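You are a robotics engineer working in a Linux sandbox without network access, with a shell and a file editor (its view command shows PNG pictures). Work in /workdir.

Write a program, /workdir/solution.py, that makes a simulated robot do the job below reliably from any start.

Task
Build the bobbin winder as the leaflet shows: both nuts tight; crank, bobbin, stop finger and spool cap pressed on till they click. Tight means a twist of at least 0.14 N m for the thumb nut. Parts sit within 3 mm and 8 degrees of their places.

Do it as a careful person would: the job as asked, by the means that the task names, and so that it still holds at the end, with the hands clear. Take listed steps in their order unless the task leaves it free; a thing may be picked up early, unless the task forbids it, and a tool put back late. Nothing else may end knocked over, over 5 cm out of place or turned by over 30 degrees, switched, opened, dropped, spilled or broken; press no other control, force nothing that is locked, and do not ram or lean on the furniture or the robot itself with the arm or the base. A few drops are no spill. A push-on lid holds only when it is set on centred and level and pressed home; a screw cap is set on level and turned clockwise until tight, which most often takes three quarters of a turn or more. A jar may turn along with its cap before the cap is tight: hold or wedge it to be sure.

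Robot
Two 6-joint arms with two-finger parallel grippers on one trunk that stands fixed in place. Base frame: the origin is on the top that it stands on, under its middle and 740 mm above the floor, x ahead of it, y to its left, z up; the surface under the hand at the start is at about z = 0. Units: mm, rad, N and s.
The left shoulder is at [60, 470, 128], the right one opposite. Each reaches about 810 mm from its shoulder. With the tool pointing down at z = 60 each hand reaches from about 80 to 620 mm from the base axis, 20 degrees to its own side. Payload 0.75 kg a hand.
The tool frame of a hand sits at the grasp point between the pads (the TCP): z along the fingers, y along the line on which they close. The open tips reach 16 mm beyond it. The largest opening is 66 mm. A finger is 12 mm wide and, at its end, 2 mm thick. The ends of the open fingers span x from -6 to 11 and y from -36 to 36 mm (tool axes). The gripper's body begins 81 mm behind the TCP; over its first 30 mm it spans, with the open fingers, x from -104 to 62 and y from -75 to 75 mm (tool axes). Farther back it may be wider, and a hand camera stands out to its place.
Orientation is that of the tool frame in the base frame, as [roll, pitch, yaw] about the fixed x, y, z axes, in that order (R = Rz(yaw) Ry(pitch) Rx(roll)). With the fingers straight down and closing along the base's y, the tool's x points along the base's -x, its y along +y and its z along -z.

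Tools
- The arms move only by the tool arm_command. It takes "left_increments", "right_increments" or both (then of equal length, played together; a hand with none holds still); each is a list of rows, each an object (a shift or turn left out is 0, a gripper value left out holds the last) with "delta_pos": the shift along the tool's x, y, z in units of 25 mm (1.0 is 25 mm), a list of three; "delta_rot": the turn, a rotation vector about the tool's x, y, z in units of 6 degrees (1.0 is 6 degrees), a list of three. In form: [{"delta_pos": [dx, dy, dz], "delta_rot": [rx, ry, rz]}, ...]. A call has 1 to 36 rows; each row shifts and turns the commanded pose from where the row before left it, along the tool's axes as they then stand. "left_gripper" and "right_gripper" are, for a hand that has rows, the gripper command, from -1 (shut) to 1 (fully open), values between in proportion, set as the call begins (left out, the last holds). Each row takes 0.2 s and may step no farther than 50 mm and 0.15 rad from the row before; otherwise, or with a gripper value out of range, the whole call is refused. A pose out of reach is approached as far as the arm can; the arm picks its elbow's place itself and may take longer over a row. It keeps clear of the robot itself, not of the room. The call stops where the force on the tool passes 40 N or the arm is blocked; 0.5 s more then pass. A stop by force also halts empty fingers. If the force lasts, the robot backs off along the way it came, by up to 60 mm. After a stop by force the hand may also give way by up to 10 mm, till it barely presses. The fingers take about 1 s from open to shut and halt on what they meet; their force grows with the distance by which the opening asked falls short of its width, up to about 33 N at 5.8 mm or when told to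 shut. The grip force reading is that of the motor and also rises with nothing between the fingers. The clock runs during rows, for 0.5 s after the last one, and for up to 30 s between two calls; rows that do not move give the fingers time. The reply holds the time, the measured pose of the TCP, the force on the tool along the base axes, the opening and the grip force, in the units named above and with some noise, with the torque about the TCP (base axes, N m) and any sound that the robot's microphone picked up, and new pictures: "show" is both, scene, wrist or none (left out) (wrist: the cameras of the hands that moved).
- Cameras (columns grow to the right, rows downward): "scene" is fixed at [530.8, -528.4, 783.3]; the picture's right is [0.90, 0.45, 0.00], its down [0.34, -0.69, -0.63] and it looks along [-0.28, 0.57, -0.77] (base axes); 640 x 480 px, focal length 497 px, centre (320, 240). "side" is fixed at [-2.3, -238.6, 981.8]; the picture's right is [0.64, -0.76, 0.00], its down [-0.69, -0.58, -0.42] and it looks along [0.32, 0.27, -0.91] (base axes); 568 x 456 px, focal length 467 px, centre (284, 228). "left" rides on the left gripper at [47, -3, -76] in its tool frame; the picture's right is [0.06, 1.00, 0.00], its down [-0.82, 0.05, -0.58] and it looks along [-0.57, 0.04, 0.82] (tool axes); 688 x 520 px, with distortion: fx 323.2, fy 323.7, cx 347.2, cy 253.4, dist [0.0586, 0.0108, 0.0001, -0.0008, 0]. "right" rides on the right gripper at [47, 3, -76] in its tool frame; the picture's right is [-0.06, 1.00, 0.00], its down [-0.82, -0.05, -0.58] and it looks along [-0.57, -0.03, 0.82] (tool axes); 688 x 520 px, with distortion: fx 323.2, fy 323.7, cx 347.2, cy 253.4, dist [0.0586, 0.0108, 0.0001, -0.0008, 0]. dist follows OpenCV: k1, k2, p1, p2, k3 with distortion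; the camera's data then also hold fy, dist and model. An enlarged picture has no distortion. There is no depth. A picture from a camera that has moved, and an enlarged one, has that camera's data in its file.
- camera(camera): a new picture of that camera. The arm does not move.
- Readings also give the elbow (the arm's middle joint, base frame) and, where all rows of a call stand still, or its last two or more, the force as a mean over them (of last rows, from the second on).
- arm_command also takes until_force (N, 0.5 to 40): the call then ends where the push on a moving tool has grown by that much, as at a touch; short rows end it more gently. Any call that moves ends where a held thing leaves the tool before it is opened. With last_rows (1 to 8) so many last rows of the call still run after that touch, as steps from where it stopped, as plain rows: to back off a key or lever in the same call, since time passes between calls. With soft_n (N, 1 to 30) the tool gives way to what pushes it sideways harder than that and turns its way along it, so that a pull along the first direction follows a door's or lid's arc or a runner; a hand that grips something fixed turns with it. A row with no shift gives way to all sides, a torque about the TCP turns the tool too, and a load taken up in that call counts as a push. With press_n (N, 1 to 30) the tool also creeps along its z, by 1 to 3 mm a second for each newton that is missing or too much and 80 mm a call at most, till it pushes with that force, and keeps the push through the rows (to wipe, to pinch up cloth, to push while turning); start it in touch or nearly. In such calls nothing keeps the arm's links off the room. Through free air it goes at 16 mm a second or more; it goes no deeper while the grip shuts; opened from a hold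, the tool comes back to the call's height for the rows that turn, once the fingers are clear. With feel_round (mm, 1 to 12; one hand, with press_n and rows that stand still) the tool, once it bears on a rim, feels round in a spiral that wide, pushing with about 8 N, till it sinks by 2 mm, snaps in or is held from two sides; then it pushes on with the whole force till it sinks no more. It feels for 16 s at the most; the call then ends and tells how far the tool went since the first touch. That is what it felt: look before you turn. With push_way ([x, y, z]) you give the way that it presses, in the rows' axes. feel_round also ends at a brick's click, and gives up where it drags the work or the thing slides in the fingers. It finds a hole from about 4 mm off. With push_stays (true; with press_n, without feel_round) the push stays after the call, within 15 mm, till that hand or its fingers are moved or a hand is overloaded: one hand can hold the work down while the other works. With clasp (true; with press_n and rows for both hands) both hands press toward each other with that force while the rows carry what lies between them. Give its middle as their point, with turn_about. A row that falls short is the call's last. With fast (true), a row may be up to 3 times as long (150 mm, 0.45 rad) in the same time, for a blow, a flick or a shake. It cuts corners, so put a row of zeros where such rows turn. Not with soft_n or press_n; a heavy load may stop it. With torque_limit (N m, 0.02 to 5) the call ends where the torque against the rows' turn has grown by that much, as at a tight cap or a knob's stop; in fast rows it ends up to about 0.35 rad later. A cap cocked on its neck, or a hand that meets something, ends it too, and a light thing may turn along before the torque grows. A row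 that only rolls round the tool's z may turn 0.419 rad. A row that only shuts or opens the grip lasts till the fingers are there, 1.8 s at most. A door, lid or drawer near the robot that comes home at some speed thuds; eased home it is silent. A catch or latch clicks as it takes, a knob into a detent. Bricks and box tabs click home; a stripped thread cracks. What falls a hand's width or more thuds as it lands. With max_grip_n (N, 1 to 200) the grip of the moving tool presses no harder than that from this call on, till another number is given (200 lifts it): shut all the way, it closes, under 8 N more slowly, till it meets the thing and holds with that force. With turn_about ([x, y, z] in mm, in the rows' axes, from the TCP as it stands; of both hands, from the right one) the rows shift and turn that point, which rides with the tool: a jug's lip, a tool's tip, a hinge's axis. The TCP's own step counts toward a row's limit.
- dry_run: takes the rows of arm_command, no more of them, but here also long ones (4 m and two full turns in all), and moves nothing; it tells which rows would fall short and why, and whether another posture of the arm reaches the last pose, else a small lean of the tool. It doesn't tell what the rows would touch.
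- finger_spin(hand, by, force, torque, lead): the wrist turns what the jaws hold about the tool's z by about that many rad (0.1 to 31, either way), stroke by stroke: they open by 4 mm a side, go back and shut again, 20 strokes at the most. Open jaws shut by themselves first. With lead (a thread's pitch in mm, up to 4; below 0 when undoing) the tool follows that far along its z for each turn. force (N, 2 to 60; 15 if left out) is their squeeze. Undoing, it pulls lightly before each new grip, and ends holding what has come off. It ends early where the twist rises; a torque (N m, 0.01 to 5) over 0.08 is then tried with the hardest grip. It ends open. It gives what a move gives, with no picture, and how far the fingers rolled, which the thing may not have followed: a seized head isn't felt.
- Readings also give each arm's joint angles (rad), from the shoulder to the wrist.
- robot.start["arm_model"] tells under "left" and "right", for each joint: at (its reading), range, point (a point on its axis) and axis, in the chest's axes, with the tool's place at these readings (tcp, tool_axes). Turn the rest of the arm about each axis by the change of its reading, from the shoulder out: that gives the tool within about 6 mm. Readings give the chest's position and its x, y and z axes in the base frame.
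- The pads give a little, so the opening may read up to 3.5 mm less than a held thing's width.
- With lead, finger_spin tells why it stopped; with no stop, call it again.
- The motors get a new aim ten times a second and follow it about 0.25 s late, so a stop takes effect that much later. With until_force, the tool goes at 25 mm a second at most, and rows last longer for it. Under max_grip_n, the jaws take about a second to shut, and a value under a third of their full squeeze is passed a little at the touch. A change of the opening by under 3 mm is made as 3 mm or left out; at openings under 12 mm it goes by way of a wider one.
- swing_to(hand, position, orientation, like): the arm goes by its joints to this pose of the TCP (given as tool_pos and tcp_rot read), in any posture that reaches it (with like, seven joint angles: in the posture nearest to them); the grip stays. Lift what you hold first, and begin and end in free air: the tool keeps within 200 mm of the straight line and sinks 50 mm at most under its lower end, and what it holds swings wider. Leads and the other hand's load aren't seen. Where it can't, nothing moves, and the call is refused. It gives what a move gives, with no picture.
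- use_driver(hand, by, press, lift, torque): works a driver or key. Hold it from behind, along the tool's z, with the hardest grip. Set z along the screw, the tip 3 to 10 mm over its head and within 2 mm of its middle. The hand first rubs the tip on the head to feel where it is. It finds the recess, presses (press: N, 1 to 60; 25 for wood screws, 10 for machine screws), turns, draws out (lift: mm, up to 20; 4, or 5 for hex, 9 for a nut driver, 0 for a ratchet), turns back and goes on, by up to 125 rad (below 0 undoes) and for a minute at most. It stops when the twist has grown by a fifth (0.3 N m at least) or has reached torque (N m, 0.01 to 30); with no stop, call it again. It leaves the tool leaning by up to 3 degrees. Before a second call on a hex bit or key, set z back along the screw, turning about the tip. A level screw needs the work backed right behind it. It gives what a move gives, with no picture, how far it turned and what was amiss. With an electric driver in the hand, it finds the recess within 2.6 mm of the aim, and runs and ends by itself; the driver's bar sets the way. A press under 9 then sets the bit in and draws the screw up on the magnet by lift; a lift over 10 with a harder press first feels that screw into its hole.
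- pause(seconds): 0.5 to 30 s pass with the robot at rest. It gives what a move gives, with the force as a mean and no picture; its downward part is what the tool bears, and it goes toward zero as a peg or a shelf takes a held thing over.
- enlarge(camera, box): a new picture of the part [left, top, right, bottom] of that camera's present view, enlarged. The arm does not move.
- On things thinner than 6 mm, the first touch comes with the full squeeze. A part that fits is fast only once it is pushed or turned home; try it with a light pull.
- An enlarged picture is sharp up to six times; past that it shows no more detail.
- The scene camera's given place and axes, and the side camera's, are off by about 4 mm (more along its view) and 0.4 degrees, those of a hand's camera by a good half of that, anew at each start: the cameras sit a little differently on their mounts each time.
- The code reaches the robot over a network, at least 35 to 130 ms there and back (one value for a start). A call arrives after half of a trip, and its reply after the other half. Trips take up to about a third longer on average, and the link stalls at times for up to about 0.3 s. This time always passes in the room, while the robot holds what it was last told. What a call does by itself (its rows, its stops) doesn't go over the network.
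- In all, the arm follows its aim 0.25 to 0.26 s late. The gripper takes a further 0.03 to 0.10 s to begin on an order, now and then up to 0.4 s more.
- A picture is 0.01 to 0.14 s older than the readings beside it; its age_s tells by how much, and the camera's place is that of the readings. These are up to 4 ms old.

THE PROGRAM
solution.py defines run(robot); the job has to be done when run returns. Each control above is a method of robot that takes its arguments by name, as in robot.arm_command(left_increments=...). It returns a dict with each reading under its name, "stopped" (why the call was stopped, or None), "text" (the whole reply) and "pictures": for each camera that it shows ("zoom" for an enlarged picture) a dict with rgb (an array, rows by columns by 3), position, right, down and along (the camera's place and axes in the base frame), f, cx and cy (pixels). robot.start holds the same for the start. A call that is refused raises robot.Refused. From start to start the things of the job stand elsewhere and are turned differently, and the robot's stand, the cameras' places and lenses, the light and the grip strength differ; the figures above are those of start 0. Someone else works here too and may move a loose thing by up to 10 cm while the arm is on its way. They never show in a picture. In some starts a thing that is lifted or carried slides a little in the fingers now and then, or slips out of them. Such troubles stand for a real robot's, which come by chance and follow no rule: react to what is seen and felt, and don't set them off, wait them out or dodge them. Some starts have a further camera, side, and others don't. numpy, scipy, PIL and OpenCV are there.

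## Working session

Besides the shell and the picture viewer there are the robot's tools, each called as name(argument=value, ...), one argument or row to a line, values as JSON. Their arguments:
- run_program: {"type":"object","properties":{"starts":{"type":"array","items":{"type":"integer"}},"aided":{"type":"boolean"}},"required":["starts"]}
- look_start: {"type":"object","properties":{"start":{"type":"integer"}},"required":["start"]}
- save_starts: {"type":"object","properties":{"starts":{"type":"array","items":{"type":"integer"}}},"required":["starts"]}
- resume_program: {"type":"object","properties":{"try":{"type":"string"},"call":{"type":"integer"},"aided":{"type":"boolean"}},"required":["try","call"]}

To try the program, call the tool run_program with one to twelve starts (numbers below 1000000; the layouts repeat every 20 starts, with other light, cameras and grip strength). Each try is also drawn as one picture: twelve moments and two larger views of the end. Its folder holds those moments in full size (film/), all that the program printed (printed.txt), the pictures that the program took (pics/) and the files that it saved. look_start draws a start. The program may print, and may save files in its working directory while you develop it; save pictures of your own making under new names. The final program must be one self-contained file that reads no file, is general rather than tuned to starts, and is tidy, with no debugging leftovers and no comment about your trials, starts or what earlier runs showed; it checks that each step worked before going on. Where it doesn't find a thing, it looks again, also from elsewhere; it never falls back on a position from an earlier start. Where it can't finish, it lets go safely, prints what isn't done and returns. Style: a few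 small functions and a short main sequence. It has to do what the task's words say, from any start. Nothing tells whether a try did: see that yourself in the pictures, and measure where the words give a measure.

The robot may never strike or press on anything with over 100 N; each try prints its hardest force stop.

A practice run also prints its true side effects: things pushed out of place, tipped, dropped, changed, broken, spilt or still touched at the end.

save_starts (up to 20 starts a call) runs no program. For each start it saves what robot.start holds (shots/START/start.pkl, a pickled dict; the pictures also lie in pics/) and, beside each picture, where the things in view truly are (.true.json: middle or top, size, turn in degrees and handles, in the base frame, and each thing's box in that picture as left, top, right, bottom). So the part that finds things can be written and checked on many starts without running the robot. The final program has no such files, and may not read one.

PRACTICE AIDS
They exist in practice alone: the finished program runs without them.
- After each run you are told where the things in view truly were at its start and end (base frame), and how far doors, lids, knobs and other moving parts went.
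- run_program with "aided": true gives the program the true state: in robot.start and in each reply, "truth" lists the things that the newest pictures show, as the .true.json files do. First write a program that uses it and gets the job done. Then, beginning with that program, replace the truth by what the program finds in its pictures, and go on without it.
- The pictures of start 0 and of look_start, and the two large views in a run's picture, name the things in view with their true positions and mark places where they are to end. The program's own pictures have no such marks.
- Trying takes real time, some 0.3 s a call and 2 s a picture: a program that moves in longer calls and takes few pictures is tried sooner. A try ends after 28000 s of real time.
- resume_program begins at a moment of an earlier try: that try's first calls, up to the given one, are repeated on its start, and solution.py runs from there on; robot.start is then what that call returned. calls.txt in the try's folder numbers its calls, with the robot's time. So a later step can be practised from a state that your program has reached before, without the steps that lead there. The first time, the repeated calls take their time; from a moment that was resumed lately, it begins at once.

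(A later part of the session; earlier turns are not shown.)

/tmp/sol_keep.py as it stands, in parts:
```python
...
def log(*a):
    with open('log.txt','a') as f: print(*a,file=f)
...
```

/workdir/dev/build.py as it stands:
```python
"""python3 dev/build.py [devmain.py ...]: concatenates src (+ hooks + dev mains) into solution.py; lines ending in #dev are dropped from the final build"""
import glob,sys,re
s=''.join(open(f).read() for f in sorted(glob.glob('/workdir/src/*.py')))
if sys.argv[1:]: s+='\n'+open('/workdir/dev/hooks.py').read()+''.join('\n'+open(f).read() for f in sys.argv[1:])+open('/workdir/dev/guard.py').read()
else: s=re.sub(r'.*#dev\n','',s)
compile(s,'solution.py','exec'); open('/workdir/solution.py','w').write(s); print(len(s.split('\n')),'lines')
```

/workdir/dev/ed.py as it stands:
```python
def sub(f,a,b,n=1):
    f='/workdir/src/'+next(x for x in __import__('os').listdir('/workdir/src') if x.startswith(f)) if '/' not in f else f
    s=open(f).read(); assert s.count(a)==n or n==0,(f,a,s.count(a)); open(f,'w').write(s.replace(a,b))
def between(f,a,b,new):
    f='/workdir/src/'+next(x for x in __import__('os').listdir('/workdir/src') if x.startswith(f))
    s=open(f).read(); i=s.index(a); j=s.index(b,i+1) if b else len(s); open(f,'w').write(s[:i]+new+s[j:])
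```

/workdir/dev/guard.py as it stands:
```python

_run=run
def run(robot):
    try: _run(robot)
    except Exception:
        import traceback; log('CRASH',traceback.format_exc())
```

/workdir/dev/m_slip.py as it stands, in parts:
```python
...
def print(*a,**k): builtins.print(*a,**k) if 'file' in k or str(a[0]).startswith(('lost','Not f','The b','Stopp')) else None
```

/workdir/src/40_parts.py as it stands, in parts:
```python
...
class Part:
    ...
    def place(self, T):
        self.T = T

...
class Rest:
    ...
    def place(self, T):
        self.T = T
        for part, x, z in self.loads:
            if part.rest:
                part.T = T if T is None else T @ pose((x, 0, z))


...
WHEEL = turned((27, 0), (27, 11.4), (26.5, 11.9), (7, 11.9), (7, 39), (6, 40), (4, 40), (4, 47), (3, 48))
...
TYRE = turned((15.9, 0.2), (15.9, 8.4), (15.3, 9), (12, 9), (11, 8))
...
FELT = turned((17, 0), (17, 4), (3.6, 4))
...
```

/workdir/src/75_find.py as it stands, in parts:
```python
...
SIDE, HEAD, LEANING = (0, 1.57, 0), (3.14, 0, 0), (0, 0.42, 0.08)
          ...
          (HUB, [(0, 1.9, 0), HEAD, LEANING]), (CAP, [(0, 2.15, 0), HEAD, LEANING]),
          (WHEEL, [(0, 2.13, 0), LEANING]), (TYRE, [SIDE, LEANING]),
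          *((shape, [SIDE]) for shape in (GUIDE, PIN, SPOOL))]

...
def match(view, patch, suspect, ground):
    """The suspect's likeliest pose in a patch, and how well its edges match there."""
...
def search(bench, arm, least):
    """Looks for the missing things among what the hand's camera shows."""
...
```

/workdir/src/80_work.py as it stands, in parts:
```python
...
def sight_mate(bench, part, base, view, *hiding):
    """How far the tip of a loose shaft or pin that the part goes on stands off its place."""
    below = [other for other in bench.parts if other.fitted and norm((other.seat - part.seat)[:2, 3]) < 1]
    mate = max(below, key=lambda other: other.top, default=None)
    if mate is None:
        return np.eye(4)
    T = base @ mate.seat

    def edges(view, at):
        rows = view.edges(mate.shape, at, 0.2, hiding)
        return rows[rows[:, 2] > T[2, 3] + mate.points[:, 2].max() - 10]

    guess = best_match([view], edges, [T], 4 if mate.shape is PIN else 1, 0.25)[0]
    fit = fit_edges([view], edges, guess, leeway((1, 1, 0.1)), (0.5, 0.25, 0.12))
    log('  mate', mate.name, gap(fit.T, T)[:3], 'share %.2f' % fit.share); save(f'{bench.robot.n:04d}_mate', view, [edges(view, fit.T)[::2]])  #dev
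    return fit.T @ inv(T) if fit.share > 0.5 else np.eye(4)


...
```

View /workdir/runs/072_start194/film.png

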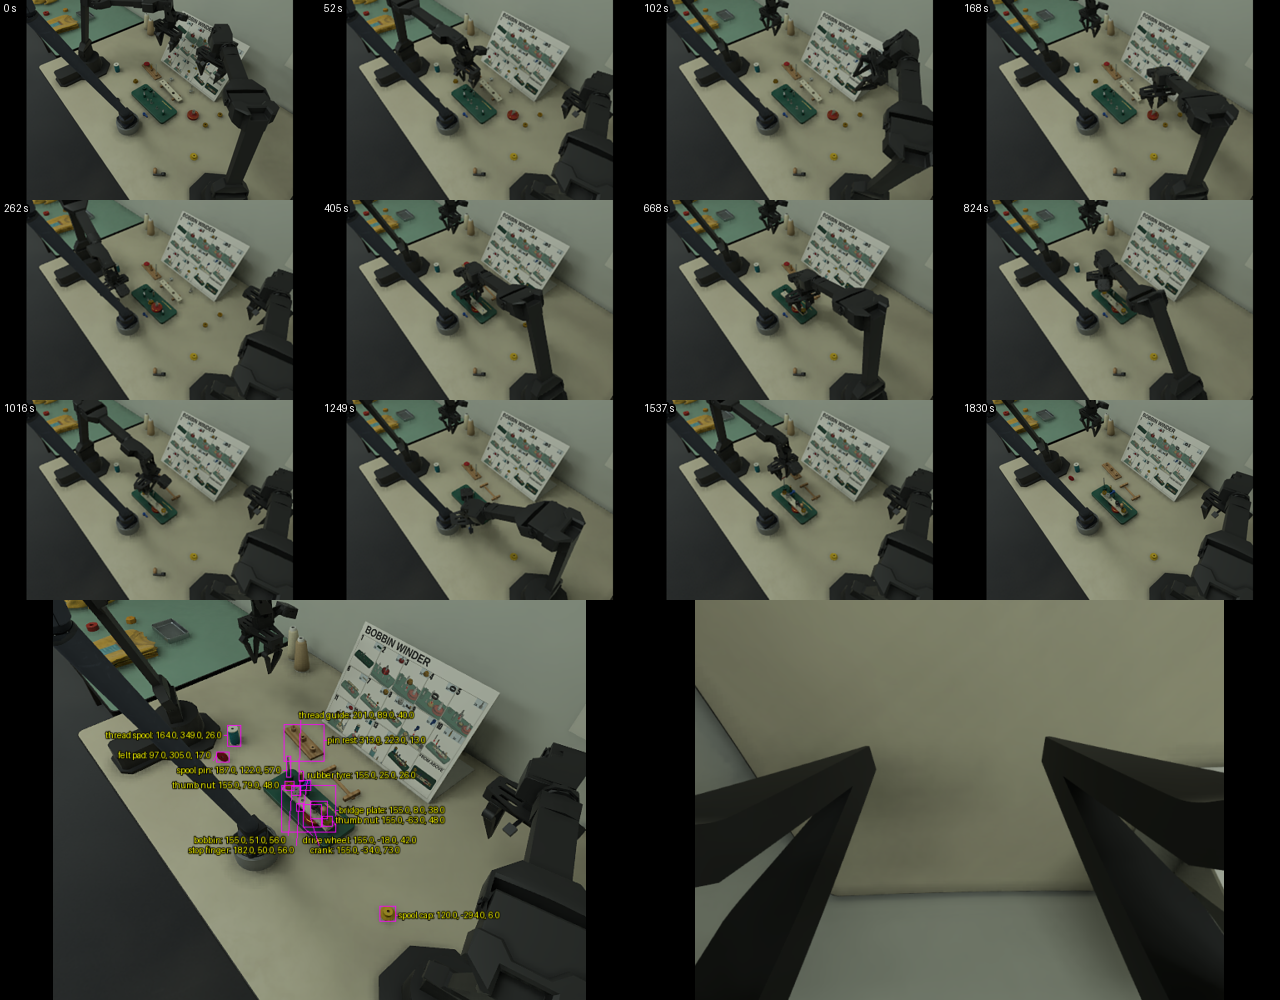

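View /workdir/runs/072_start195/film.png

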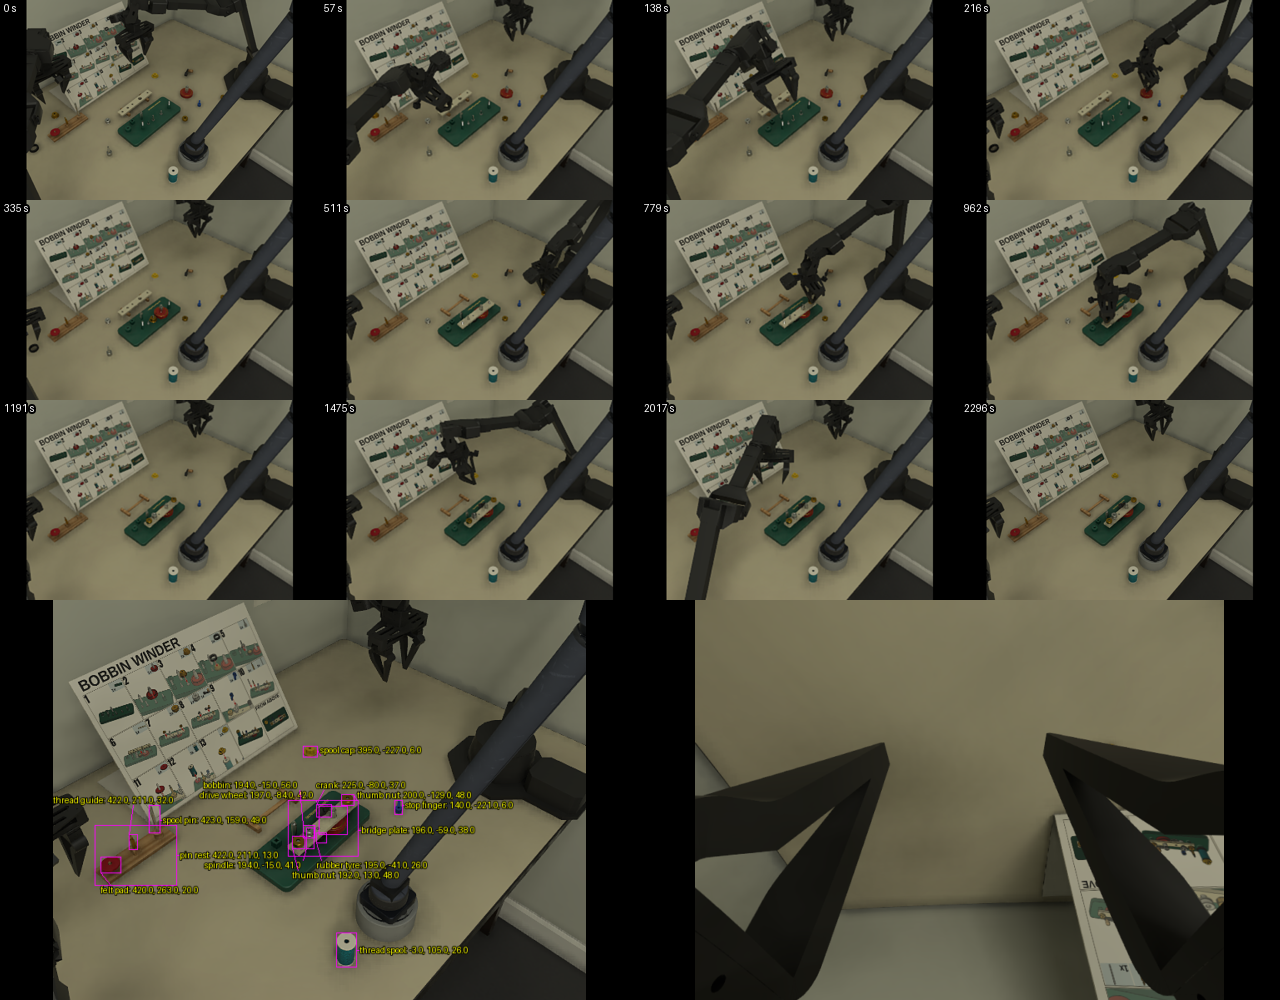

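```bash
cd /workdir && ls runs/072_start195 runs/072_start195/film; ls runs/072_start195/pics | wc -l; ls runs/072_start195/pics | tail -5;  head -c 600 runs/072_start195/trace.txt; ls dev
```

```text
runs/072_start195:
calls.txt
film
film.png
pics
printed.txt
solution.py

runs/072_start195/film:
00_0s.png
01_57s.png
02_138s.png
03_216s.png
04_335s.png
05_511s.png
06_779s.png
07_962s.png
08_1191s.png
09_1475s.png
10_2017s.png
11_2296s.png
968
972_zoom.png
998_right.json
998_right.png
999_zoom.json
999_zoom.png
__pycache__
an1.py
an2.py
an3.py
basefit.py
build.py
calan.py
calan2.py
calan3.py
calan4.py
calan5.py
calan6.py
cover.py
ed.py
eng.py
fake.py
fingfit.py
guard.py
hooks.py
kin.py
layouts.pkl
layouts.py
lib.py
lost.txt
m_collect.py
m_drop.py
m_find.py
m_flip.py
m_j.py
m_lost.py
m_none.py
m_nut.py
m_nut2.py
m_one.py
m_pin.py
m_probe.py
m_side.py
m_slip.py
m_turn.py
m_turn2.py
m_two.py
mini.py
mont.py
ortho.py
partfit.py
partfit2.py
pics.py
resume.txt
ringfit.py
sag.py
sag2.py
sag3.py
sag4.py
seg.py
show.sh
smoke.py
solution_066.bak
solution_072.bak
stats.py
stitch.py
surv.py
surv2.py
t_elbow.py
t_feat.py
t_find.py
t_flip.py
t_held.py
t_held2.py
t_held3.py
t_held4.py
t_insp.py
t_insp2.py
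t_leaf.py
t_lost.py
t_match.py
t_nutelbow.py
t_plan.py
t_press.py
t_show.py
t_stat.py
t_swing.py
truth20.pklhead: cannot open 'runs/072_start195/trace.txt' for reading: No such file or directory
```

```bash
cd /workdir && cat dev/mont.py; awk '$2>1180 && $2<1500' runs/072_start195/calls.txt | grep -v "arm_command\|dry_run" | awk '{printf "%s:%s:%s ", $1,$2,substr($4,1,3)}'; echo; ls runs/072_start195/pics | grep png | sort -n | awk -F_ '$1>780 && $1<1100' | tr '\n' ' '
```

```text
import cv2, numpy as np, sys, os
def mont(fs,out,cols=2,scale=1.,gain=True,label=True):
    ims=[]
    for f in fs:
        im=cv2.imread(f) if isinstance(f,str) else f
        im=im.astype(np.float32)
        if gain: im*=220/np.percentile(im,98)
        im=np.clip(im,0,255).astype(np.uint8)
        im=cv2.resize(im,(int(688*scale),int(520*scale)),interpolation=cv2.INTER_AREA if scale<1 else cv2.INTER_CUBIC)
        if label and isinstance(f,str): cv2.putText(im,os.path.basename(f)[:-4],(4,16),0,0.5,(255,0,255),1)
        ims.append(im)
    while len(ims)%cols: ims.append(ims[0]*0)
    cv2.imwrite(out,np.vstack([np.hstack(ims[i:i+cols]) for i in range(0,len(ims),cols)]))
if __name__=='__main__':
    mont(sys.argv[3:],'/tmp/m.png',int(sys.argv[1]),float(sys.argv[2]))
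787:1182.8:swi 789:1183.6:enl 790:1184.5:enl 795:1186.3:swi 797:1191.5:swi 801:1195.9:enl 812:1212.2:enl 822:1227.0:swi 826:1235.5:enl 837:1252.7:enl 848:1269.6:swi 853:1281.1:enl 863:1294.8:enl 864:1297.2:enl 883:1326.8:swi 886:1328.9:enl 887:1331.5:enl 906:1360.9:swi 909:1363.2:enl 910:1365.8:enl 934:1406.4:swi 936:1407.2:enl 937:1408.2:enl 940:1417.7:swi 944:1423.8:enl 945:1426.0:swi 948:1431.0:enl 949:1433.5:swi 953:1439.5:enl 957:1445.5:swi 961:1450.2:enl 962:1452.3:swi 965:1457.5:enl 966:1459.8:swi 969:1467.4:enl 970:1469.6:swi 973:1476.0:enl 974:1477.3:enl 975:1480.3:swi 978:1483.9:enl 979:1485.8:enl 980:1488.4:swi 983:1493.5:enl 984:1495.5:enl 985:1497.3:enl 986:1499.8:swi 
789_right.png 790_zoom.png 791_zoom.png 797_left.png 798_zoom.png 809_left.png 810_zoom.png 811_zoom.png 831_left.png 832_zoom.png 833_zoom.png 847_left.png 848_zoom.png 849_zoom.png 860_right.png 861_zoom.png 871_right.png 872_zoom.png 885_right.png 886_zoom.png 896_right.png 897_zoom.png 913_right.png 914_zoom.png 923_right.png 924_zoom.png 925_zoom.png 947_right.png 948_zoom.png 949_zoom.png 970_right.png 971_zoom.png 972_zoom.png 998_right.png 999_zoom.png 1000_zoom.png 1006_right.png 1007_zoom.png 1010_right.png 1011_zoom.png 1015_right.png 1016_zoom.png 1023_right.png 1024_zoom.png 1027_right.png 1028_zoom.png 1031_right.png 1032_zoom.png 1036_right.png 1037_zoom.png 1038_zoom.png 1041_right.png 1042_zoom.png 1043_zoom.png 1046_right.png 1047_zoom.png 1048_zoom.png 1049_zoom.png 1052_right.png 1053_zoom.png 1054_zoom.png 1055_zoom.png 1058_right.png 1059_zoom.png 1060_zoom.png 1061_zoom.png 1064_right.png 1067_right.png 1068_zoom.png 1069_zoom.png 1072_right.png 1073_zoom.png 1074_zoom.png 1077_right.png 1078_zoom.png 1079_zoom.png 1081_zoom.png 1082_zoom.png 1085_right.png 1086_zoom.png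 1087_zoom.png 1093_left.png 1096_left.png 1097_zoom.png 
```

```bash
cd /workdir/runs/072_start195/pics && python3 ../../../dev/mont.py 4 0.5 872_zoom.png 886_zoom.png 897_zoom.png 914_zoom.png 924_zoom.png 925_zoom.png 948_zoom.png 949_zoom.png 971_zoom.png 972_zoom.png 998_right.png 1000_zoom.png 1007_zoom.png 1011_zoom.png 1016_zoom.png 1024_zoom.png
```

```text
(no output)
```

View /tmp/m.png

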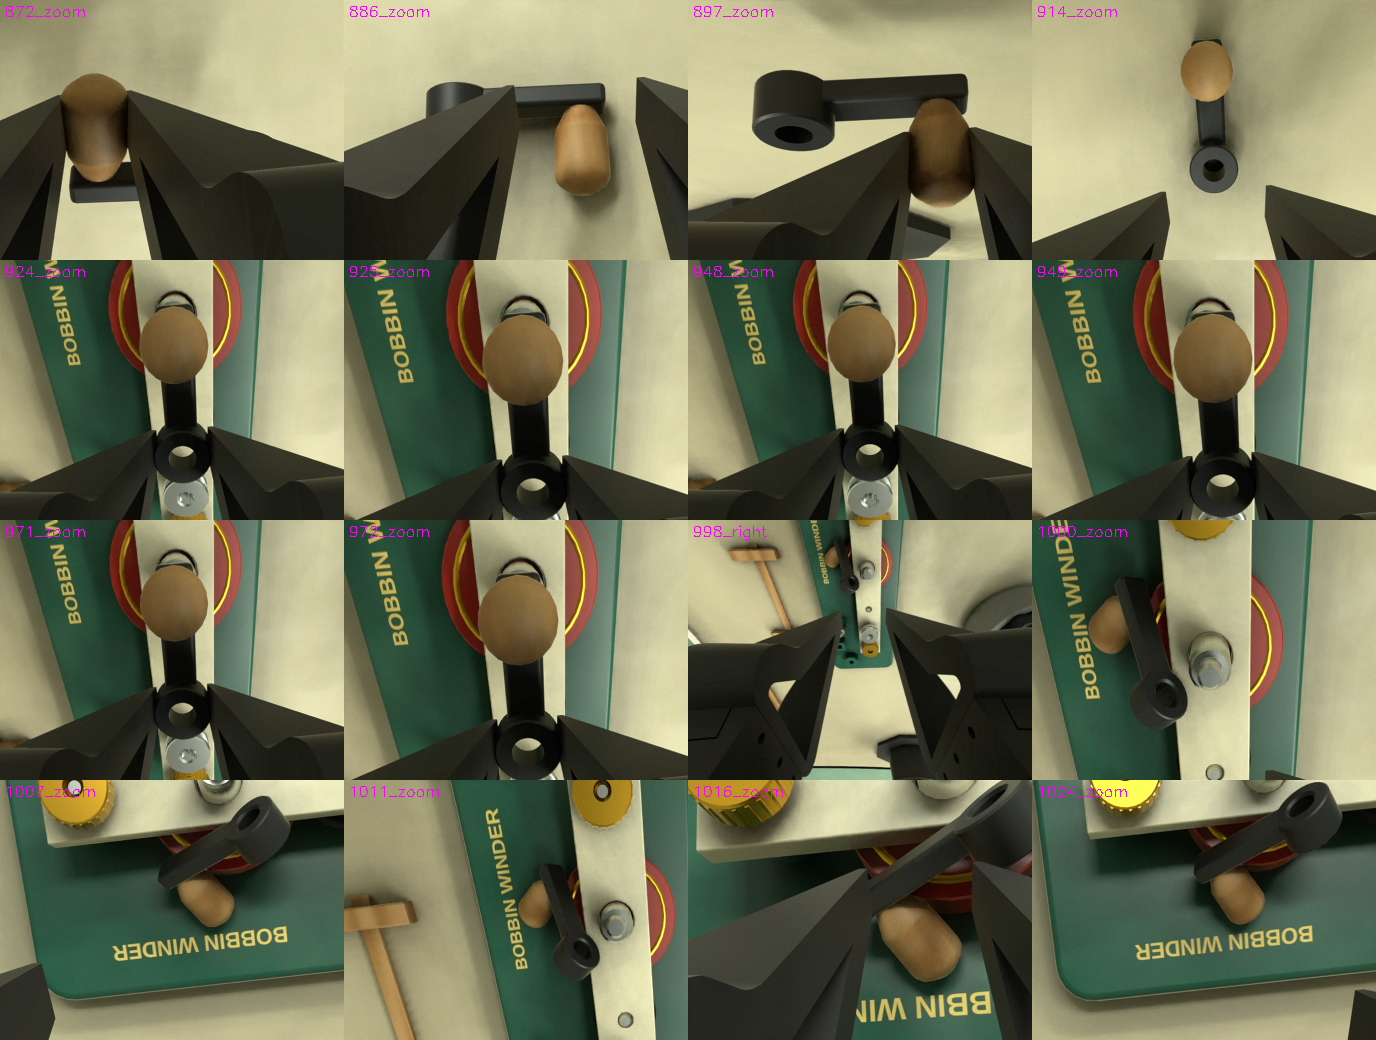

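```bash
cd /workdir && python3 - <<'E'
exec(open('dev/ed.py').read())
sub('75','''(WHEEL, [(0, 2.13, 0), LEANING]), (TYRE, [SIDE, LEANING]),
''','''(WHEEL, [(0, 2.13, 0), LEANING]), (TYRE, [SIDE, LEANING]), (FELT, [SIDE, LEANING]),
''')
E
python3 dev/build.py dev/m_none.py
```

```text
2143 lines
```

run_program(
  starts=[194,195],
)

```text
start 194: the program ran to its end; ended at 1824 s after 1244 calls; force stops 0; side effects: none; picture: runs/073_start194/film.png
truly, at the start (base frame, mm): drive wheel middle [266.0, -149.0, 24.0], turned 174.0 degrees; idler hub middle [193.0, 212.0, 7.0], turned 165.0 degrees; rubber tyre middle [39.0, 161.0, 5.0], turned 73.0 degrees; spindle middle [368.0, -37.0, 23.0], turned 39.0 degrees; bridge plate middle [286.0, 32.0, 16.0], turned -97.0 degrees; spool pin middle [306.0, 171.0, 49.0], turned -97.0 degrees; felt pad middle [319.0, 274.0, 20.0], turned -97.0 degrees; thread spool middle [164.0, 349.0, 26.0], turned -69.0 degrees; thread guide middle [312.0, 223.0, 32.0], turned -97.0 degrees; thumb nut middle [364.0, -231.0, 7.0], turned -52.0 degrees; thumb nut middle [268.0, -224.0, 7.0], turned 38.0 degrees; crank middle [-28.0, -252.0, 8.0], turned 136.0 degrees; bobbin middle [352.0, 96.0, 6.0], turned -38.0 degrees; stop finger middle [94.0, -4.0, 6.0], turned 4.0 degrees; spool cap middle [120.0, -294.0, 6.0], turned 34.0 degrees; leaflet middle [508.0, 49.0, 133.0], turned -91.0 degrees
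truly, at the end (base frame, mm): drive wheel middle [155.0, -20.0, 42.0], turned -168.0 degrees; idler hub middle [154.0, 23.0, 25.0], turned 136.0 degrees; rubber tyre middle [154.0, 23.0, 26.0], turned 77.0 degrees; spindle middle [154.0, 49.0, 41.0], turned 56.0 degrees; bridge plate middle [155.0, 7.0, 38.0], turned -89.0 degrees; spool pin middle [185.0, 120.0, 57.0], turned -121.0 degrees; felt pad middle [185.0, 120.0, 32.0], turned 16.0 degrees; thread spool middle [185.0, 120.0, 60.0], turned -99.0 degrees; thread guide middle [199.0, 87.0, 40.0], turned -89.0 degrees; thumb nut middle [155.0, -65.0, 48.0], turned -31.0 degrees; thumb nut middle [154.0, 77.0, 48.0], turned -108.0 degrees; crank middle [155.0, -36.0, 73.0], turned -89.0 degrees; bobbin middle [154.0, 49.0, 56.0], turned -67.0 degrees; stop finger middle [181.0, 49.0, 56.0], turned -89.0 degrees; spool cap middle [185.0, 120.0, 93.0], turned -117.0 degrees; pin rest middle [313.0, 223.0, 13.0], turned -97.0 degrees
rubber tyre: the rubber tyre is not where it was
The bobbin winder is built.

start 195: the program ran to its end; ended at 1836 s after 1248 calls; force stops 0; side effects: none; picture: runs/073_start195/film.png
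truly, at the start (base frame, mm): drive wheel middle [216.0, -232.0, 24.0], turned -31.0 degrees; idler hub middle [508.0, 213.0, 7.0], turned 180.0 degrees; rubber tyre middle [425.0, 348.0, 5.0], turned -21.0 degrees; spindle middle [216.0, 182.0, 23.0], turned 152.0 degrees; bridge plate middle [323.0, -40.0, 16.0], turned -87.0 degrees; spool pin middle [423.0, 159.0, 49.0], turned -88.0 degrees; felt pad middle [420.0, 263.0, 20.0], turned -88.0 degrees; thread spool middle [-3.0, 105.0, 26.0], turned -172.0 degrees; thread guide middle [422.0, 211.0, 32.0], turned -88.0 degrees; thumb nut middle [128.0, -115.0, 7.0], turned 58.0 degrees; thumb nut middle [89.0, -314.0, 7.0], turned -37.0 degrees; crank middle [293.0, -342.0, 8.0], turned -68.0 degrees; bobbin middle [336.0, 93.0, 6.0], turned 126.0 degrees; stop finger middle [140.0, -221.0, 6.0], turned 35.0 degrees; spool cap middle [395.0, -227.0, 6.0], turned 157.0 degrees; pin rest middle [422.0, 211.0, 13.0], turned -88.0 degrees
truly, at the end (base frame, mm): drive wheel middle [199.0, -80.0, 42.0], turned -13.0 degrees; idler hub middle [197.0, -37.0, 25.0], turned -157.0 degrees; rubber tyre middle [197.0, -37.0, 26.0], turned -90.0 degrees; spindle middle [196.0, -11.0, 41.0], turned 141.0 degrees; bridge plate middle [197.0, -54.0, 38.0], turned -87.0 degrees; spool pin middle [224.0, 61.0, 57.0], turned -117.0 degrees; felt pad middle [224.0, 61.0, 32.0], turned -147.0 degrees; thread spool middle [225.0, 61.0, 60.0], turned 177.0 degrees; thread guide middle [240.0, 29.0, 40.0], turned -86.0 degrees; thumb nut middle [201.0, -125.0, 48.0], turned 36.0 degrees; thumb nut middle [194.0, 17.0, 48.0], turned -47.0 degrees; crank middle [200.0, -96.0, 73.0], turned -87.0 degrees; bobbin middle [196.0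, -11.0, 56.0], turned 125.0 degrees; stop finger middle [223.0, -10.0, 56.0], turned -89.0 degrees; spool cap middle [224.0, 61.0, 93.0], turned -154.0 degrees; pin rest middle [422.0, 210.0, 13.0], turned -88.0 degrees
idler hub: the fingers missed the idler hub
The bobbin winder is built.
```

```bash
cd /workdir; awk '/PLAN crank/{c++} /PLAN stop/{exit} c>=1' runs/073_start195/log.txt | grep -v "dry\|CHECKP" | sed 's/  */ /g' | cut -c1-130; cat dev/eng.py | head -30; sed -n 876,940p runs/072_start195/calls.txt | awk '{printf "%s:%s:%s ", $1,$2,substr($4,1,3)}'
```

```text
PLAN crank right 839 [ 280. -300. 9.12] yaw 23 113 lean 90
 seen 846 [ 0.22 1.36 -0.04 -0.31 -0.82 -0.79] score 0.69 share 0.65
 grasp [ 1.17 0.37 0.96 0.25 -0.27 -0.61] width 13.3
 held 857 [-0.9 0.1 0.25 -0.81 1.7 0.19] tilt 85.9 share 0.60 0.60 pinch [ 3.19 0.17 14.33]
 set down [ 0.72 0.89 -0.42 0.25 -0.16 -0.64] [-5.3 -3.1 11.3]
PLAN crank right 867 [ 260. -280. -0.5] yaw 288 240 lean 43
 seen 872 [ 0.97 -1.94 -0.41 2.47 -0.9 -0.89] score 0.62 share 0.70
 grasp [ 0.62 0.42 0.16 0.14 -0.51 0.25] width 13.3
 held 882 [-0.06 -0.91 0.38 1.54 -0.91 -0.43] tilt 1.9 share 0.69 0.69 pinch [ 2.88 -0.44 14.28]
 set down [ 0.81 0.63 0.62 -0.25 -0.28 -0.18] [-2.4 -4. 14.3]
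PLAN crank right 892 seated yaw 150 90 lean -0
 seen 898 [ 0.55 0.29 0.24 -0.4 -0.74 -1.13] score 0.68 share 0.58
 grasp [ 0.2 0.79 -0.08 0.45 -0.27 -0.03] width 16.7
 held 908 [-0.01 -0.15 -0.3 0.89 -0.21 -0.25] tilt 0.8 share 0.61 0.61 pinch [ 2.95 -0.09 10.81]
 base 909 [-0. 0.56 -0.18 0.04 -0.12 0.42] share 0.69
 mate drive wheel [-1.06 -0.78 0.01] share 0.67
 engage False 917 [-0.56 -0.55 -0.03 0.24 0.08 0.17] F [-1.8 -5.6 11.7] w 16.7
 held 922 [ 0.19 0.22 -0.21 -1.23 0.28 0.58] tilt 1.3 share 0.62 0.62 pinch [ 3.11 -0.01 10.6 ]
 base 923 [-0.03 0.34 -0.32 0.08 -0.12 -0.05] share 0.70
 mate drive wheel [-0.91 -0.64 0.01] share 0.72
 engage True 930 [-0.2 -0.69 -5.08 -0.89 0.05 0.51] F [ 0.1 -1.8 2.9] w 16.7
 down lead 8.0 931 [ 0.86 -0.03 -6.4 0.32 -0.17 -0.19] F [ 3.4 10.4 0.6] w 16.7
 base 938 [-0.39 -0.07 -0.46 0.02 -0.76 -0.06] share 0.72
 inspect 939 [ 0.57 0.29 0.7 -0.55 0.27 0.6 ] score 0.67 share 0.65
 stance 0.2 best 0.0 right
 press z 70.2 [-0.3 0.4 17.2] [ 0.24 -15.58 -5.12 -1.49 0.31 2.45] 11.8
 press z 70.1 [-0.3 -1.7 21.6] [ 0.28 -24.23 -11.04 -2.71 -0.32 2.18] 11.8
 press z 69.9 [ 1.2 4.5 25.5] [ 0.61 -29.98 -16.45 -5.22 0.78 2.86] 11.8
 call 951 arm_command | clock: 1401.8 / right joints allow a turn about the tool's z of: [3.316, -2.618] / heard: snap
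 press z 69.3 [ 1.1 2.1 30.1] [ -1.72 -36.34 -15.53 -1.19 -3.85 -1.43] 11.8
 base 957 [ 0.1 0.08 -0.42 0.02 -0.76 0.02] share 0.72
 inspect 958 [ 0.6 -0.09 -0.31 -0.62 0.29 0.45] score 0.64 share 0.64
"""dev bundle tools: solids as (x,y,hx,hy,profile)"""
import numpy as np, cv2, json, pickle, glob, sys
from numpy.linalg import norm
from scipy.spatial.transform import Rotation
np.set_printoptions(precision=2, suppress=True, linewidth=200)
exec(open('/workdir/src/10_geom.py').read())
from ortho import load
class View:
    def __init__(s,pic):
        s.pic=pic; s.rgb=pic['rgb'].astype(np.float32); s.rgb*=150/np.percentile(s.rgb,90)
        R=np.stack([pic['right'],pic['down'],pic['along']],1)
        s.T=pose(pic['position'],Rotation.from_matrix(R).as_matrix())
        s.f=np.array([pic['f'],pic.get('fy',pic['f'])]); s.c=np.array([pic['cx'],pic['cy']])-HALF; s.k=np.array(pic.get('dist',np.zeros(5)))
    def pix(s,P,T=None):
        Q=apply(inv(s.T if T is None else T),P); u=Q[...,:2]/np.maximum(Q[...,2:],1); r2=(u*u).sum(-1,keepdims=True); k=s.k
        x,y=u[...,:1],u[...,1:]
        t=np.concatenate([2*k[2]*x*y+k[3]*(r2+2*x*x),k[2]*(r2+2*y*y)+2*k[3]*x*y],-1)
        return s.c+s.f*(u*(1+k[0]*r2+k[1]*r2*r2)+t)
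HALF=0.5
def samples(solid,eye,step=1.0,sil_only=False):
    """returns rows: sx,sy (box fractions), nx,ny, vertex index float; tangent"""
    x,y,hx,hy,prof=solid[:5]; prof=np.array(prof,float); out=[]
    seg=np.diff(prof,axis=0); sn=unit(np.stack([seg[:,1],-seg[:,0]],1))
    sn=np.vstack([[0,-1],sn,[0,1] if seg[-1,1]>0 else [-1,0] if seg[-1,1]==0 else sn[-1]])
    for k,(r,z) in enumerate(prof):
        rows=[]
        m=int(np.ceil(r*np.pi/2/step))
        for q in range(4):
            sx,sy=[(1,1),(-1,1),(-1,-1),(1,-1)][q]
            for a in (q+(np.arange(m)+.5)/max(m,1))*np.pi/2: rows.append([sx,sy,np.cos(a),np.sin(a)])
876:1316.6:arm 877:1318.2:arm 878:1319.7:arm 879:1321.3:arm 880:1322.8:arm 881:1324.4:arm 882:1326.0:arm 883:1326.8:swi 884:1328.0:arm 885:1328.8:arm 886:1328.9:enl 887:1331.5:enl 888:1334.1:arm 889:1335.9:arm 890:1336.7:arm 891:1338.2:arm 892:1339.8:arm 893:1341.4:arm 894:1342.9:arm 895:1344.5:arm 896:1346.1:arm 897:1347.6:arm 898:1349.2:arm 899:1350.8:arm 900:1352.3:arm 901:1353.9:arm 902:1355.4:arm 903:1357.0:arm 904:1358.6:arm 905:1360.1:arm 906:1360.9:swi 907:1362.3:arm 908:1363.1:arm 909:1363.2:enl 910:1365.8:enl 911:1368.5:arm 912:1370.3:arm 913:1371.0:arm 914:1372.6:arm 915:1374.1:arm 916:1375.7:arm 917:1377.3:arm 918:1378.9:arm 919:1380.5:arm 920:1382.0:arm 921:1383.5:arm 922:1385.1:arm 923:1386.7:arm 924:1388.3:arm 925:1389.8:arm 926:1391.4:arm 927:1392.9:arm 928:1399.8:arm 929:1400.7:arm 930:1401.5:arm 931:1402.5:arm 932:1403.2:arm 933:1405.6:arm 934:1406.4:swi 935:1407.1:arm 936:1407.2:enl 937:1408.2:enl 938:1414.5:arm 939:1416.7:arm 940:1417.7:swi 
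```

```bash
cd /workdir && python3 dev/mont.py 2 0.9 runs/073_start195/0909_mate.jpg runs/073_start195/0923_mate.jpg runs/073_start195/0908_held.jpg runs/073_start195/0939_insp.jpg; cat > /tmp/c1.py <<'E'
import glob,re,numpy as np,collections
st=collections.defaultdict(list)
for f in sorted(glob.glob('runs/0[5-7]*/log.txt')):
    if f[5:8] in('059','064','070','071'): continue
    cur=None
    for l in open(f):
        if l.startswith('PLAN'):
            cur=None
            m=re.match(r'PLAN (.*) (left|right) \d+ seated yaw (\S+) (\S+) lean (\S+)',l)
            if m: cur=dict(f=f[5:-8],name=m[1],arm=m[2],yaw=m[4],lean=m[5],e=[],m=[],felt=[]); st[m[1]].append(cur)
        elif cur:
            if 'engage' in l: cur['e'].append('True' in l)
            if l.strip().startswith('felt '): cur['felt'].append('True' in l)
            m=re.search(r'mate .* \[(.*)\] share (\S+)',l)
            if m: cur['m'].append((*np.array(m[1].split(),float)[:2],float(m[2])))
for n,v in st.items():
    v=[c for c in v if c['e']]
    print(n,len(v),'first fail %.2f'%np.mean([not c['e'][0] for c in v]),'two fails',sum(not any(c['e'][:2]) for c in v),'felt',[(c['f'],c['felt']) for c in v if c['felt']])
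g=collections.defaultdict(list)
for c in st['crank']:
    if c['e']: g[c['arm'],round(float(c['yaw'])/90)*90].append(c)
for k,v in g.items():
    M=np.array([c['m'][0] for c in v])
    print(k,len(v),'fail %.2f'%np.mean([not c['e'][0] for c in v]),M.mean(0).round(2),M.std(0).round(2))
    for c in v:
        if not c['e'][0]: print('    ',c['f'],c['lean'],c['e'],np.round(c['m'],1).tolist())
E
python3 /tmp/c1.py
```

```text
stop finger 97 first fail 0.06 two fails 0 felt []
thread guide 98 first fail 0.40 two fails 20 felt [('051_start101', [True]), ('051_start108', [True]), ('058_start114', [True]), ('058_start128', [True]), ('058_start131', [True]), ('061_start149', [True]), ('061_start153', [True]), ('061_start155', [True]), ('063_start163', [True]), ('063_start164', [True]), ('065_start175', [True]), ('065_start178', [True]), ('068_start215', [True]), ('069_start186', [True]), ('069_start211', [True])]
spool pin 100 first fail 0.07 two fails 1 felt []
felt pad 97 first fail 0.05 two fails 0 felt []
thread spool 96 first fail 0.00 two fails 0 felt []
spool cap 96 first fail 0.08 two fails 0 felt []
drive wheel 99 first fail 0.02 two fails 0 felt []
idler hub 99 first fail 0.10 two fails 1 felt []
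rubber tyre 99 first fail 0.03 two fails 1 felt [('058_start128', [True])]
spindle 100 first fail 0.08 two fails 1 felt []
bridge plate 99 first fail 0.07 two fails 0 felt [('065_start172', [True])]
thumb nut 196 first fail 0.15 two fails 9 felt [('051_start106', [True]), ('051_start99', [True]), ('057_start110', [True]), ('057_start117', [True]), ('058_start127', [False, True, True]), ('061_start150', [True]), ('069_start106', [True])]
bobbin 96 first fail 0.11 two fails 1 felt []
crank 95 first fail 0.13 two fails 3 felt [('069_start171', [True])]
('right', 90) 84 fail 0.14 [-0.14 -0.25  0.54] [0.51 0.66 0.35]
     051_start103 -0 [False, True] [[0.2, -1.5, 0.7], [-0.5, -0.6, 0.6]]
     051_start107 -0 [False, True] [[1.8, 1.8, 0.8], [-0.2, 0.0, 0.8]]
     057_start112 -0 [False, True] [[0.0, 0.0, 0.0], [-0.9, -0.4, 0.8]]
     057_start118 -0 [False, True] [[-0.7, -1.6, 0.8], [-0.5, -0.2, 0.7]]
     058_start114 -0 [False, True] [[-0.4, -0.9, 0.6], [-0.3, -0.1, 0.9]]
     058_start121 -0 [False, False, True] [[-0.5, -0.4, 0.6], [-1.3, -1.6, 0.7], [-0.4, -0.5, 0.6]]
     061_start148 -0 [False, True] [[-1.2, -0.4, 0.9], [-0.5, -1.1, 0.7]]
     063_start162 -0 [False, True] [[1.8, 0.9, 0.7], [-0.2, -0.1, 0.8]]
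     067_start180 -0 [False, False, True] [[1.2, 1.0, 0.8], [-0.2, -0.1, 0.9], [-0.3, -0.2, 0.8]]
     069_start171 -0 [False, False, False] [[-0.3, -1.5, 0.7], [-0.2, -1.5, 0.7], [-0.3, -1.4, 0.6]]
     069_start211 -0 [False, True] [[0.1, -1.5, 0.6], [-0.6, -0.9, 0.7]]
     073_start195 -0 [False, True] [[-1.1, -0.8, 0.7], [-0.9, -0.6, 0.7]]
('right', 270) 11 fail 0.00 [-0.03 -0.01  0.84] [0.06 0.03 0.02]
```

View /tmp/m.png

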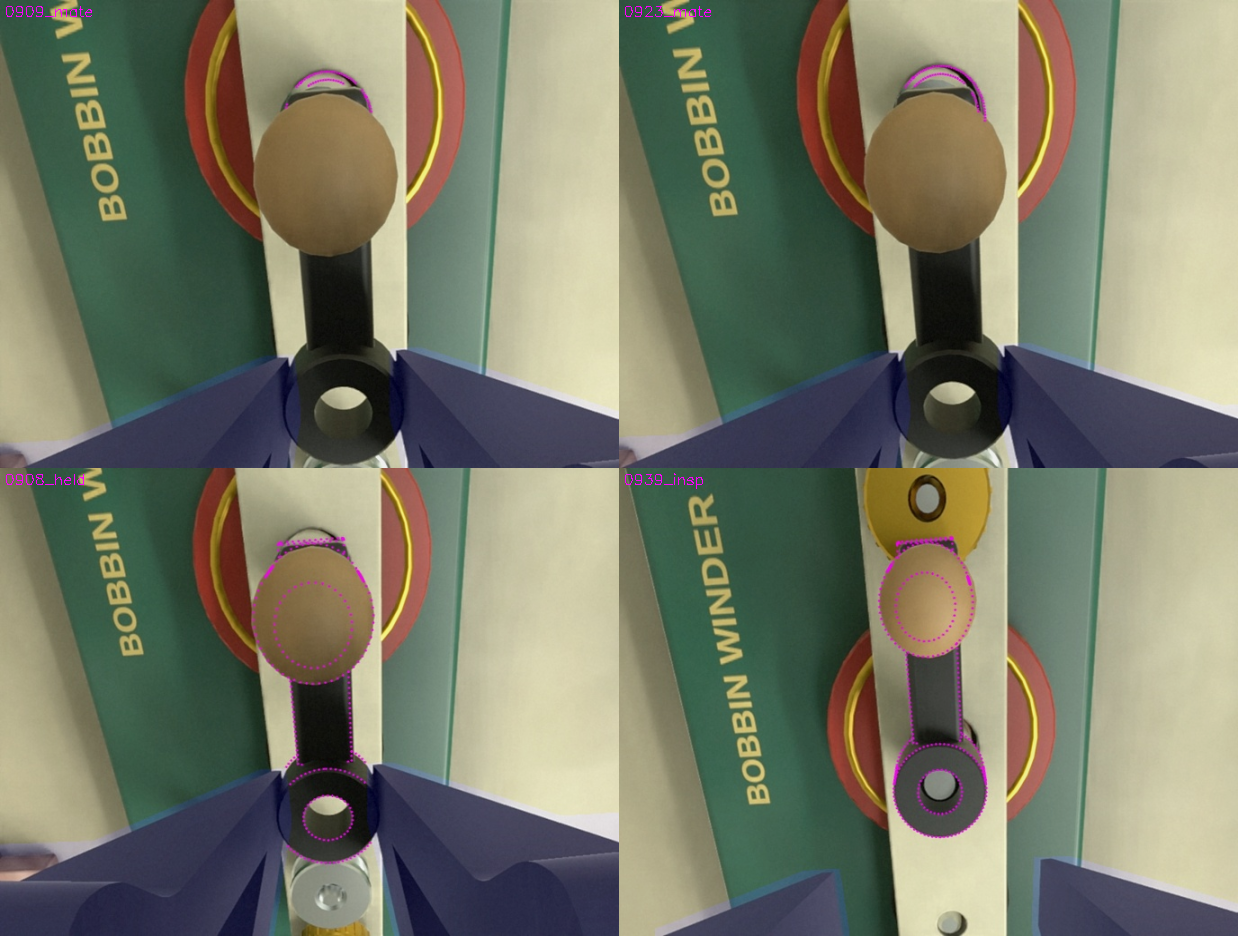

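```bash
cd /workdir && python3 - <<'E'
exec(open('dev/ed.py').read())
sub('80','''    """How far the tip of a loose shaft or pin that the part goes on stands off its place."""''','''    """How far the tip of a loose shaft or pin that the part goes on stands off its place. The
    wheel's shaft has no play."""''')
sub('80','''    if mate is None:
''','''    if mate is None or mate.shape is WHEEL:
''')
E
awk '/PLAN idler/{c++} /PLAN rubber/{exit} c>=1' runs/073_start195/log.txt | grep -v "dry\|CHECKP" | sed 's/  */ /g' | cut -c1-150; cat runs/0[5-7]*/printed.txt | grep -v "is built" | sed 's/row [0-9]*//;s/(.* hand)//' | cut -c1-70 | sort | uniq -c | sort -rn | head -50; cat > /tmp/c2.py <<'E'
exec(open('/tmp/c1.py').read().split('for n,v in st.items')[0])
for n,v in st.items():
    M=np.array([c['m'][0] for c in v if c['m']])
    if len(M): print(n,len(M),M.mean(0).round(2),M.std(0).round(2),np.percentile(np.linalg.norm(M[:,:2],axis=1),[50,90,100]).round(2),'fail when >0.7:',[c['e'][:1] for c in v if c['m'] and np.hypot(*c['m'][0][:2])>0.7 and c['m'][0][2]>.5].count([False]),sum(np.hypot(M[:,0],M[:,1])>0.7))
E
python3 /tmp/c2.py
```

```text
PLAN idler hub left 163 seated yaw 255 90 lean 9
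 seen 170 [-1.88 -1.76 -3. -1.4 0.06 -0. ] score 0.76 share 0.72
 grasp [ 0.37 0.05 -2.35 0.1 -0.1 -0.15] width 26.6
TROUBLE 176 the fingers missed the idler hub (array([509.53, 212.64, 1.71]), 26.6)
PLAN idler hub left 179 seated yaw 255 270 lean -0
 seen 184 [ 1.78 0.83 -1.97 -0.65 0.46 0. ] score 0.80 share 0.83
 grasp [-0.96 -0.04 0.59 -0.18 0.05 -0.12] width 20.5
 held 194 [ 0.38 0.02 0.67 0.06 -0. 0. ] tilt 0.4 share 0.87 0.87 pinch [ 3.43 0.04 12.45]
 base 195 [ 0.12 -1.2 -0.13 -0.47 -0.02 -0.11] share 0.79
 engage True 201 [-0.89 0.48 -4.67 0.4 0.18 -0.2 ] F [-1.3 5. -0.3] w 20.5
 down lead 25.0 202 [ -1.09 0.25 -26.09 0.26 0.3 -0.14] F [ 0.5 -3.6 9.3] w 20.5
 base 209 [-0.12 0.02 -0.05 -0.48 -0.14 0.02] share 0.80
 inspect 210 [ 0. -0.45 -0.71 -1.65 -0.03 -0. ] score 0.87 share 0.82
     22 stop finger: out of reach
     13 spool pin: the fingers did not get to the spool pin
     12 idler hub: the fingers missed the idler hub
     10 thread guide: the fingers missed the thread guide
      8 drive wheel: the drive wheel is not where it was
      8 crank: the crank is not where it was
      6 thumb nut: the thumb nut is not where it was
      5 thumb nut: out of reach
      5 crank: the fingers did not get to the crank
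      5 bridge plate: stopped in  : the held thing left the tool; the commande
      4 thread spool: the thread spool is not where it was
      4 thread guide: the thread guide is out of reach
      4 idler hub: the idler hub is not where it was
      4 idler hub: stopped in  : the held thing left the tool; the commanded p
      4 crank: stopped in  : the held thing left the tool; the commanded pose 
      4 bobbin: the bobbin is not where it was
      4 Not fitted: thumb nut
      3 spool pin: the fingers missed the spool pin
      3 rubber tyre: the rubber tyre is not where it was
      3 rubber tyre: the fingers did not get to the rubber tyre
      3 Not fitted: thumb nut, bobbin, crank, stop finger, thread guide, spool
      3 Not fitted: crank, stop finger, thread guide, spool pin, felt pad, thr
      2 thumb nut: stopped in  : the held thing left the tool; the commanded p
      2 stop finger: the stop finger is not where it was
      2 spool pin: the spool pin is not where it was
      2 spool cap: the spool cap is not where it was
      2 spindle: stopped in  : the force on the tool passed its limit at 40 N 
      2 lost thread guide the thread guide could not be fitted
      2 lost spindle the spindle was not found
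      2 lost bridge plate the bridge plate was not found
      2 bridge plate: the bridge plate is out of reach
      2 bridge plate: stopped in  : the force on the tool passed its limit at 
      2 Stopped: there is no place to put the crank down
      2 Stopped: there is no place to put the bridge plate down
      2 Stopped: the thumb nut was not found
      2 Stopped: the spool pin could not be fitted
      2 Not fitted: spool pin, felt pad, thread spool, spool cap
      1 thumb nut: the fingers did not get to the thumb nut
      1 thread guide: the thread guide is not where it was
      1 thread guide: the fingers did not get to the thread guide
      1 spool pin: the spool pin is out of reach
      1 spool pin: the base is not where it was
      1 spool pin: out of reach
      1 spindle: the spindle has slid in the fingers
      1 scene {'name': 'spool pin', 'centre': [182.0, 63.0, 57.0], 'size': [6.
      1 scene {'name': 'spool cap', 'centre': [373.0, 104.0, 6.0], 'size': [32
      1 scene {'name': 'spindle', 'centre': [151.0, -8.0, 41.0], 'size': [18.0
      1 scene {'name': 'pin rest', 'centre': [300.0, 128.0, 13.0], 'size': [15
      1 rubber tyre: the fingers missed the rubber tyre
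      1 rubber tyre: the base is not where it was
felt pad 97 [-0.03  0.04  0.88] [0.3  0.81 0.03] [0.08 0.61 3.96] fail when >0.7: 1 8
thread spool 96 [ 0.07 -0.1   0.87] [0.85 0.65 0.05] [0.08 1.86 3.9 ] fail when >0.7: 0 19
spool cap 96 [ 0.08 -0.07  0.85] [0.36 0.51 0.04] [0.42 0.78 2.76] fail when >0.7: 2 16
rubber tyre 99 [-0.05 -0.01  0.86] [0.13 0.12 0.04] [0.1  0.22 1.06] fail when >0.7: 1 1
bobbin 96 [-0.23  0.03  0.76] [0.28 0.2  0.04] [0.28 0.67 1.08] fail when >0.7: 2 7
crank 95 [-0.12 -0.22  0.58] [0.48 0.62 0.34] [0.24 1.48 2.6 ] fail when >0.7: 10 32
```

```bash
cd /workdir && grep -l "spindle: stopped in .* force" runs/*/printed.txt; for f in $(grep -l "spindle: stopped in .* force" runs/*/printed.txt); do d=$(dirname $f); [ -f $d/log.txt ] && awk '/PLAN spindle/{c++} /PLAN bridge/{exit} c>=1' $d/log.txt | grep -v "dry\|CHECKP" | sed 's/  */ /g' | cut -c1-260 | head -20; done; ls runs/072_start195/pics | grep png | sort -n | awk -F_ '$1>200 && $1<330' | tr '\n' ' '
```

```text
runs/047_start93/printed.txt
runs/063_start167/printed.txt
runs/072_start195/printed.txt
PLAN spindle left 184 seated yaw 300 285 lean -0
 seen 189 [-0.12 -0.39 -0.74 -0. 0.12 -0. ] score 0.56 share 0.77
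 grasp [ 2.37 -2.57 0.65 -0.16 -0.17 -0.09] width 16.6
 held 199 [-0.57 0.06 -0.1 0.09 0.21 -0.01] tilt 0.2 share 0.85 0.85 pinch [ 5.56 0.08 11.72]
 base 200 [ 0.17 -0.08 -0.28 -0.09 -0.05 0.02] share 0.70
 engage True 208 [-0.39 -0.49 -5.52 0.13 -0.16 0.02] F [ 1.3 -3.8 3.9] w 16.6
 down lead 14.0 209 [ -0.56 -0.72 -12.45 -0.05 0.05 -0.28] F [ 1.4 -1.4 7.8] w 16.6
 call 211 arm_command | clock: 354.1 / left joints allow a turn about the tool's z of: [2.967, -2.967] / stops so far: 1, the hardest at 40 N / stopped in row 1 (left hand): the force on the tool passed its limit at 40 N (the readings are from after the stop);
TROUBLE 211 stopped in row 1 (left hand): the force on the tool passed its limit at 40 N (the readings are from after the stop); the commanded pose is now the measured one (array([205.06, 1.5 , 22.72]), 28.6)
 base 217 [ 0. -0.18 -0.13 -0.12 0.06 -0.08] share 0.72
 inspect 218 [-0.19 -0.06 0.17 -0.12 -0.16 -0. ] score 0.61 share 0.85
PLAN spindle left 188 seated yaw 315 285 lean -0
 seen 193 [ 0.48 -1.26 -1.43 0.16 0. 0. ] score 0.58 share 0.74
 grasp [ 1.62 -1.53 0.13 -0.51 -0.15 0.49] width 16.8
 held 203 [ 0.04 0.01 -0.6 0.03 0.05 -0.03] tilt 0.2 share 0.86 0.73 pinch [ 5.05 -0.01 10.69]
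 base 204 [-0.06 0.15 0.13 -0.18 -0.16 0.01] share 0.69
 engage True 214 [-0.12 -0.49 -5.66 0.56 0.02 -0.1 ] F [-0.6 2.6 0.5] w 16.8
 down lead 14.0 215 [ -0.24 -0.58 -13.39 0.06 0.34 -0. ] F [-1. 0.5 6.3] w 16.8
 call 217 arm_command | clock: 345.9 / left joints allow a turn about the tool's z of: [2.793, -3.142] / stops so far: 1, the hardest at 40 N / stopped in row 1 (left hand): the force on the tool passed its limit at 40 N (the readings are from after the stop);
TROUBLE 217 stopped in row 1 (left hand): the force on the tool passed its limit at 40 N (the readings are from after the stop); the commanded pose is now the measured one (array([261. , 53.52, 21.38]), 28.8)
 base 223 [ 0.27 -0.15 0.03 -0.24 -0.01 -0.02] share 0.72
 inspect 224 [-0.39 -0.21 0.16 -0.02 -0.08 -0. ] score 0.64 share 0.85
205_right.png 206_zoom.png 207_zoom.png 214_left.png 215_zoom.png 227_left.png 228_zoom.png 229_zoom.png 254_left.png 255_zoom.png 256_zoom.png 261_left.png 262_zoom.png 271_left.png 272_zoom.png 273_zoom.png 288_left.png 289_zoom.png 290_zoom.png 295_left.png 296_zoom.png 306_left.png 308_zoom.png 309_zoom.png 329_left.png 
```

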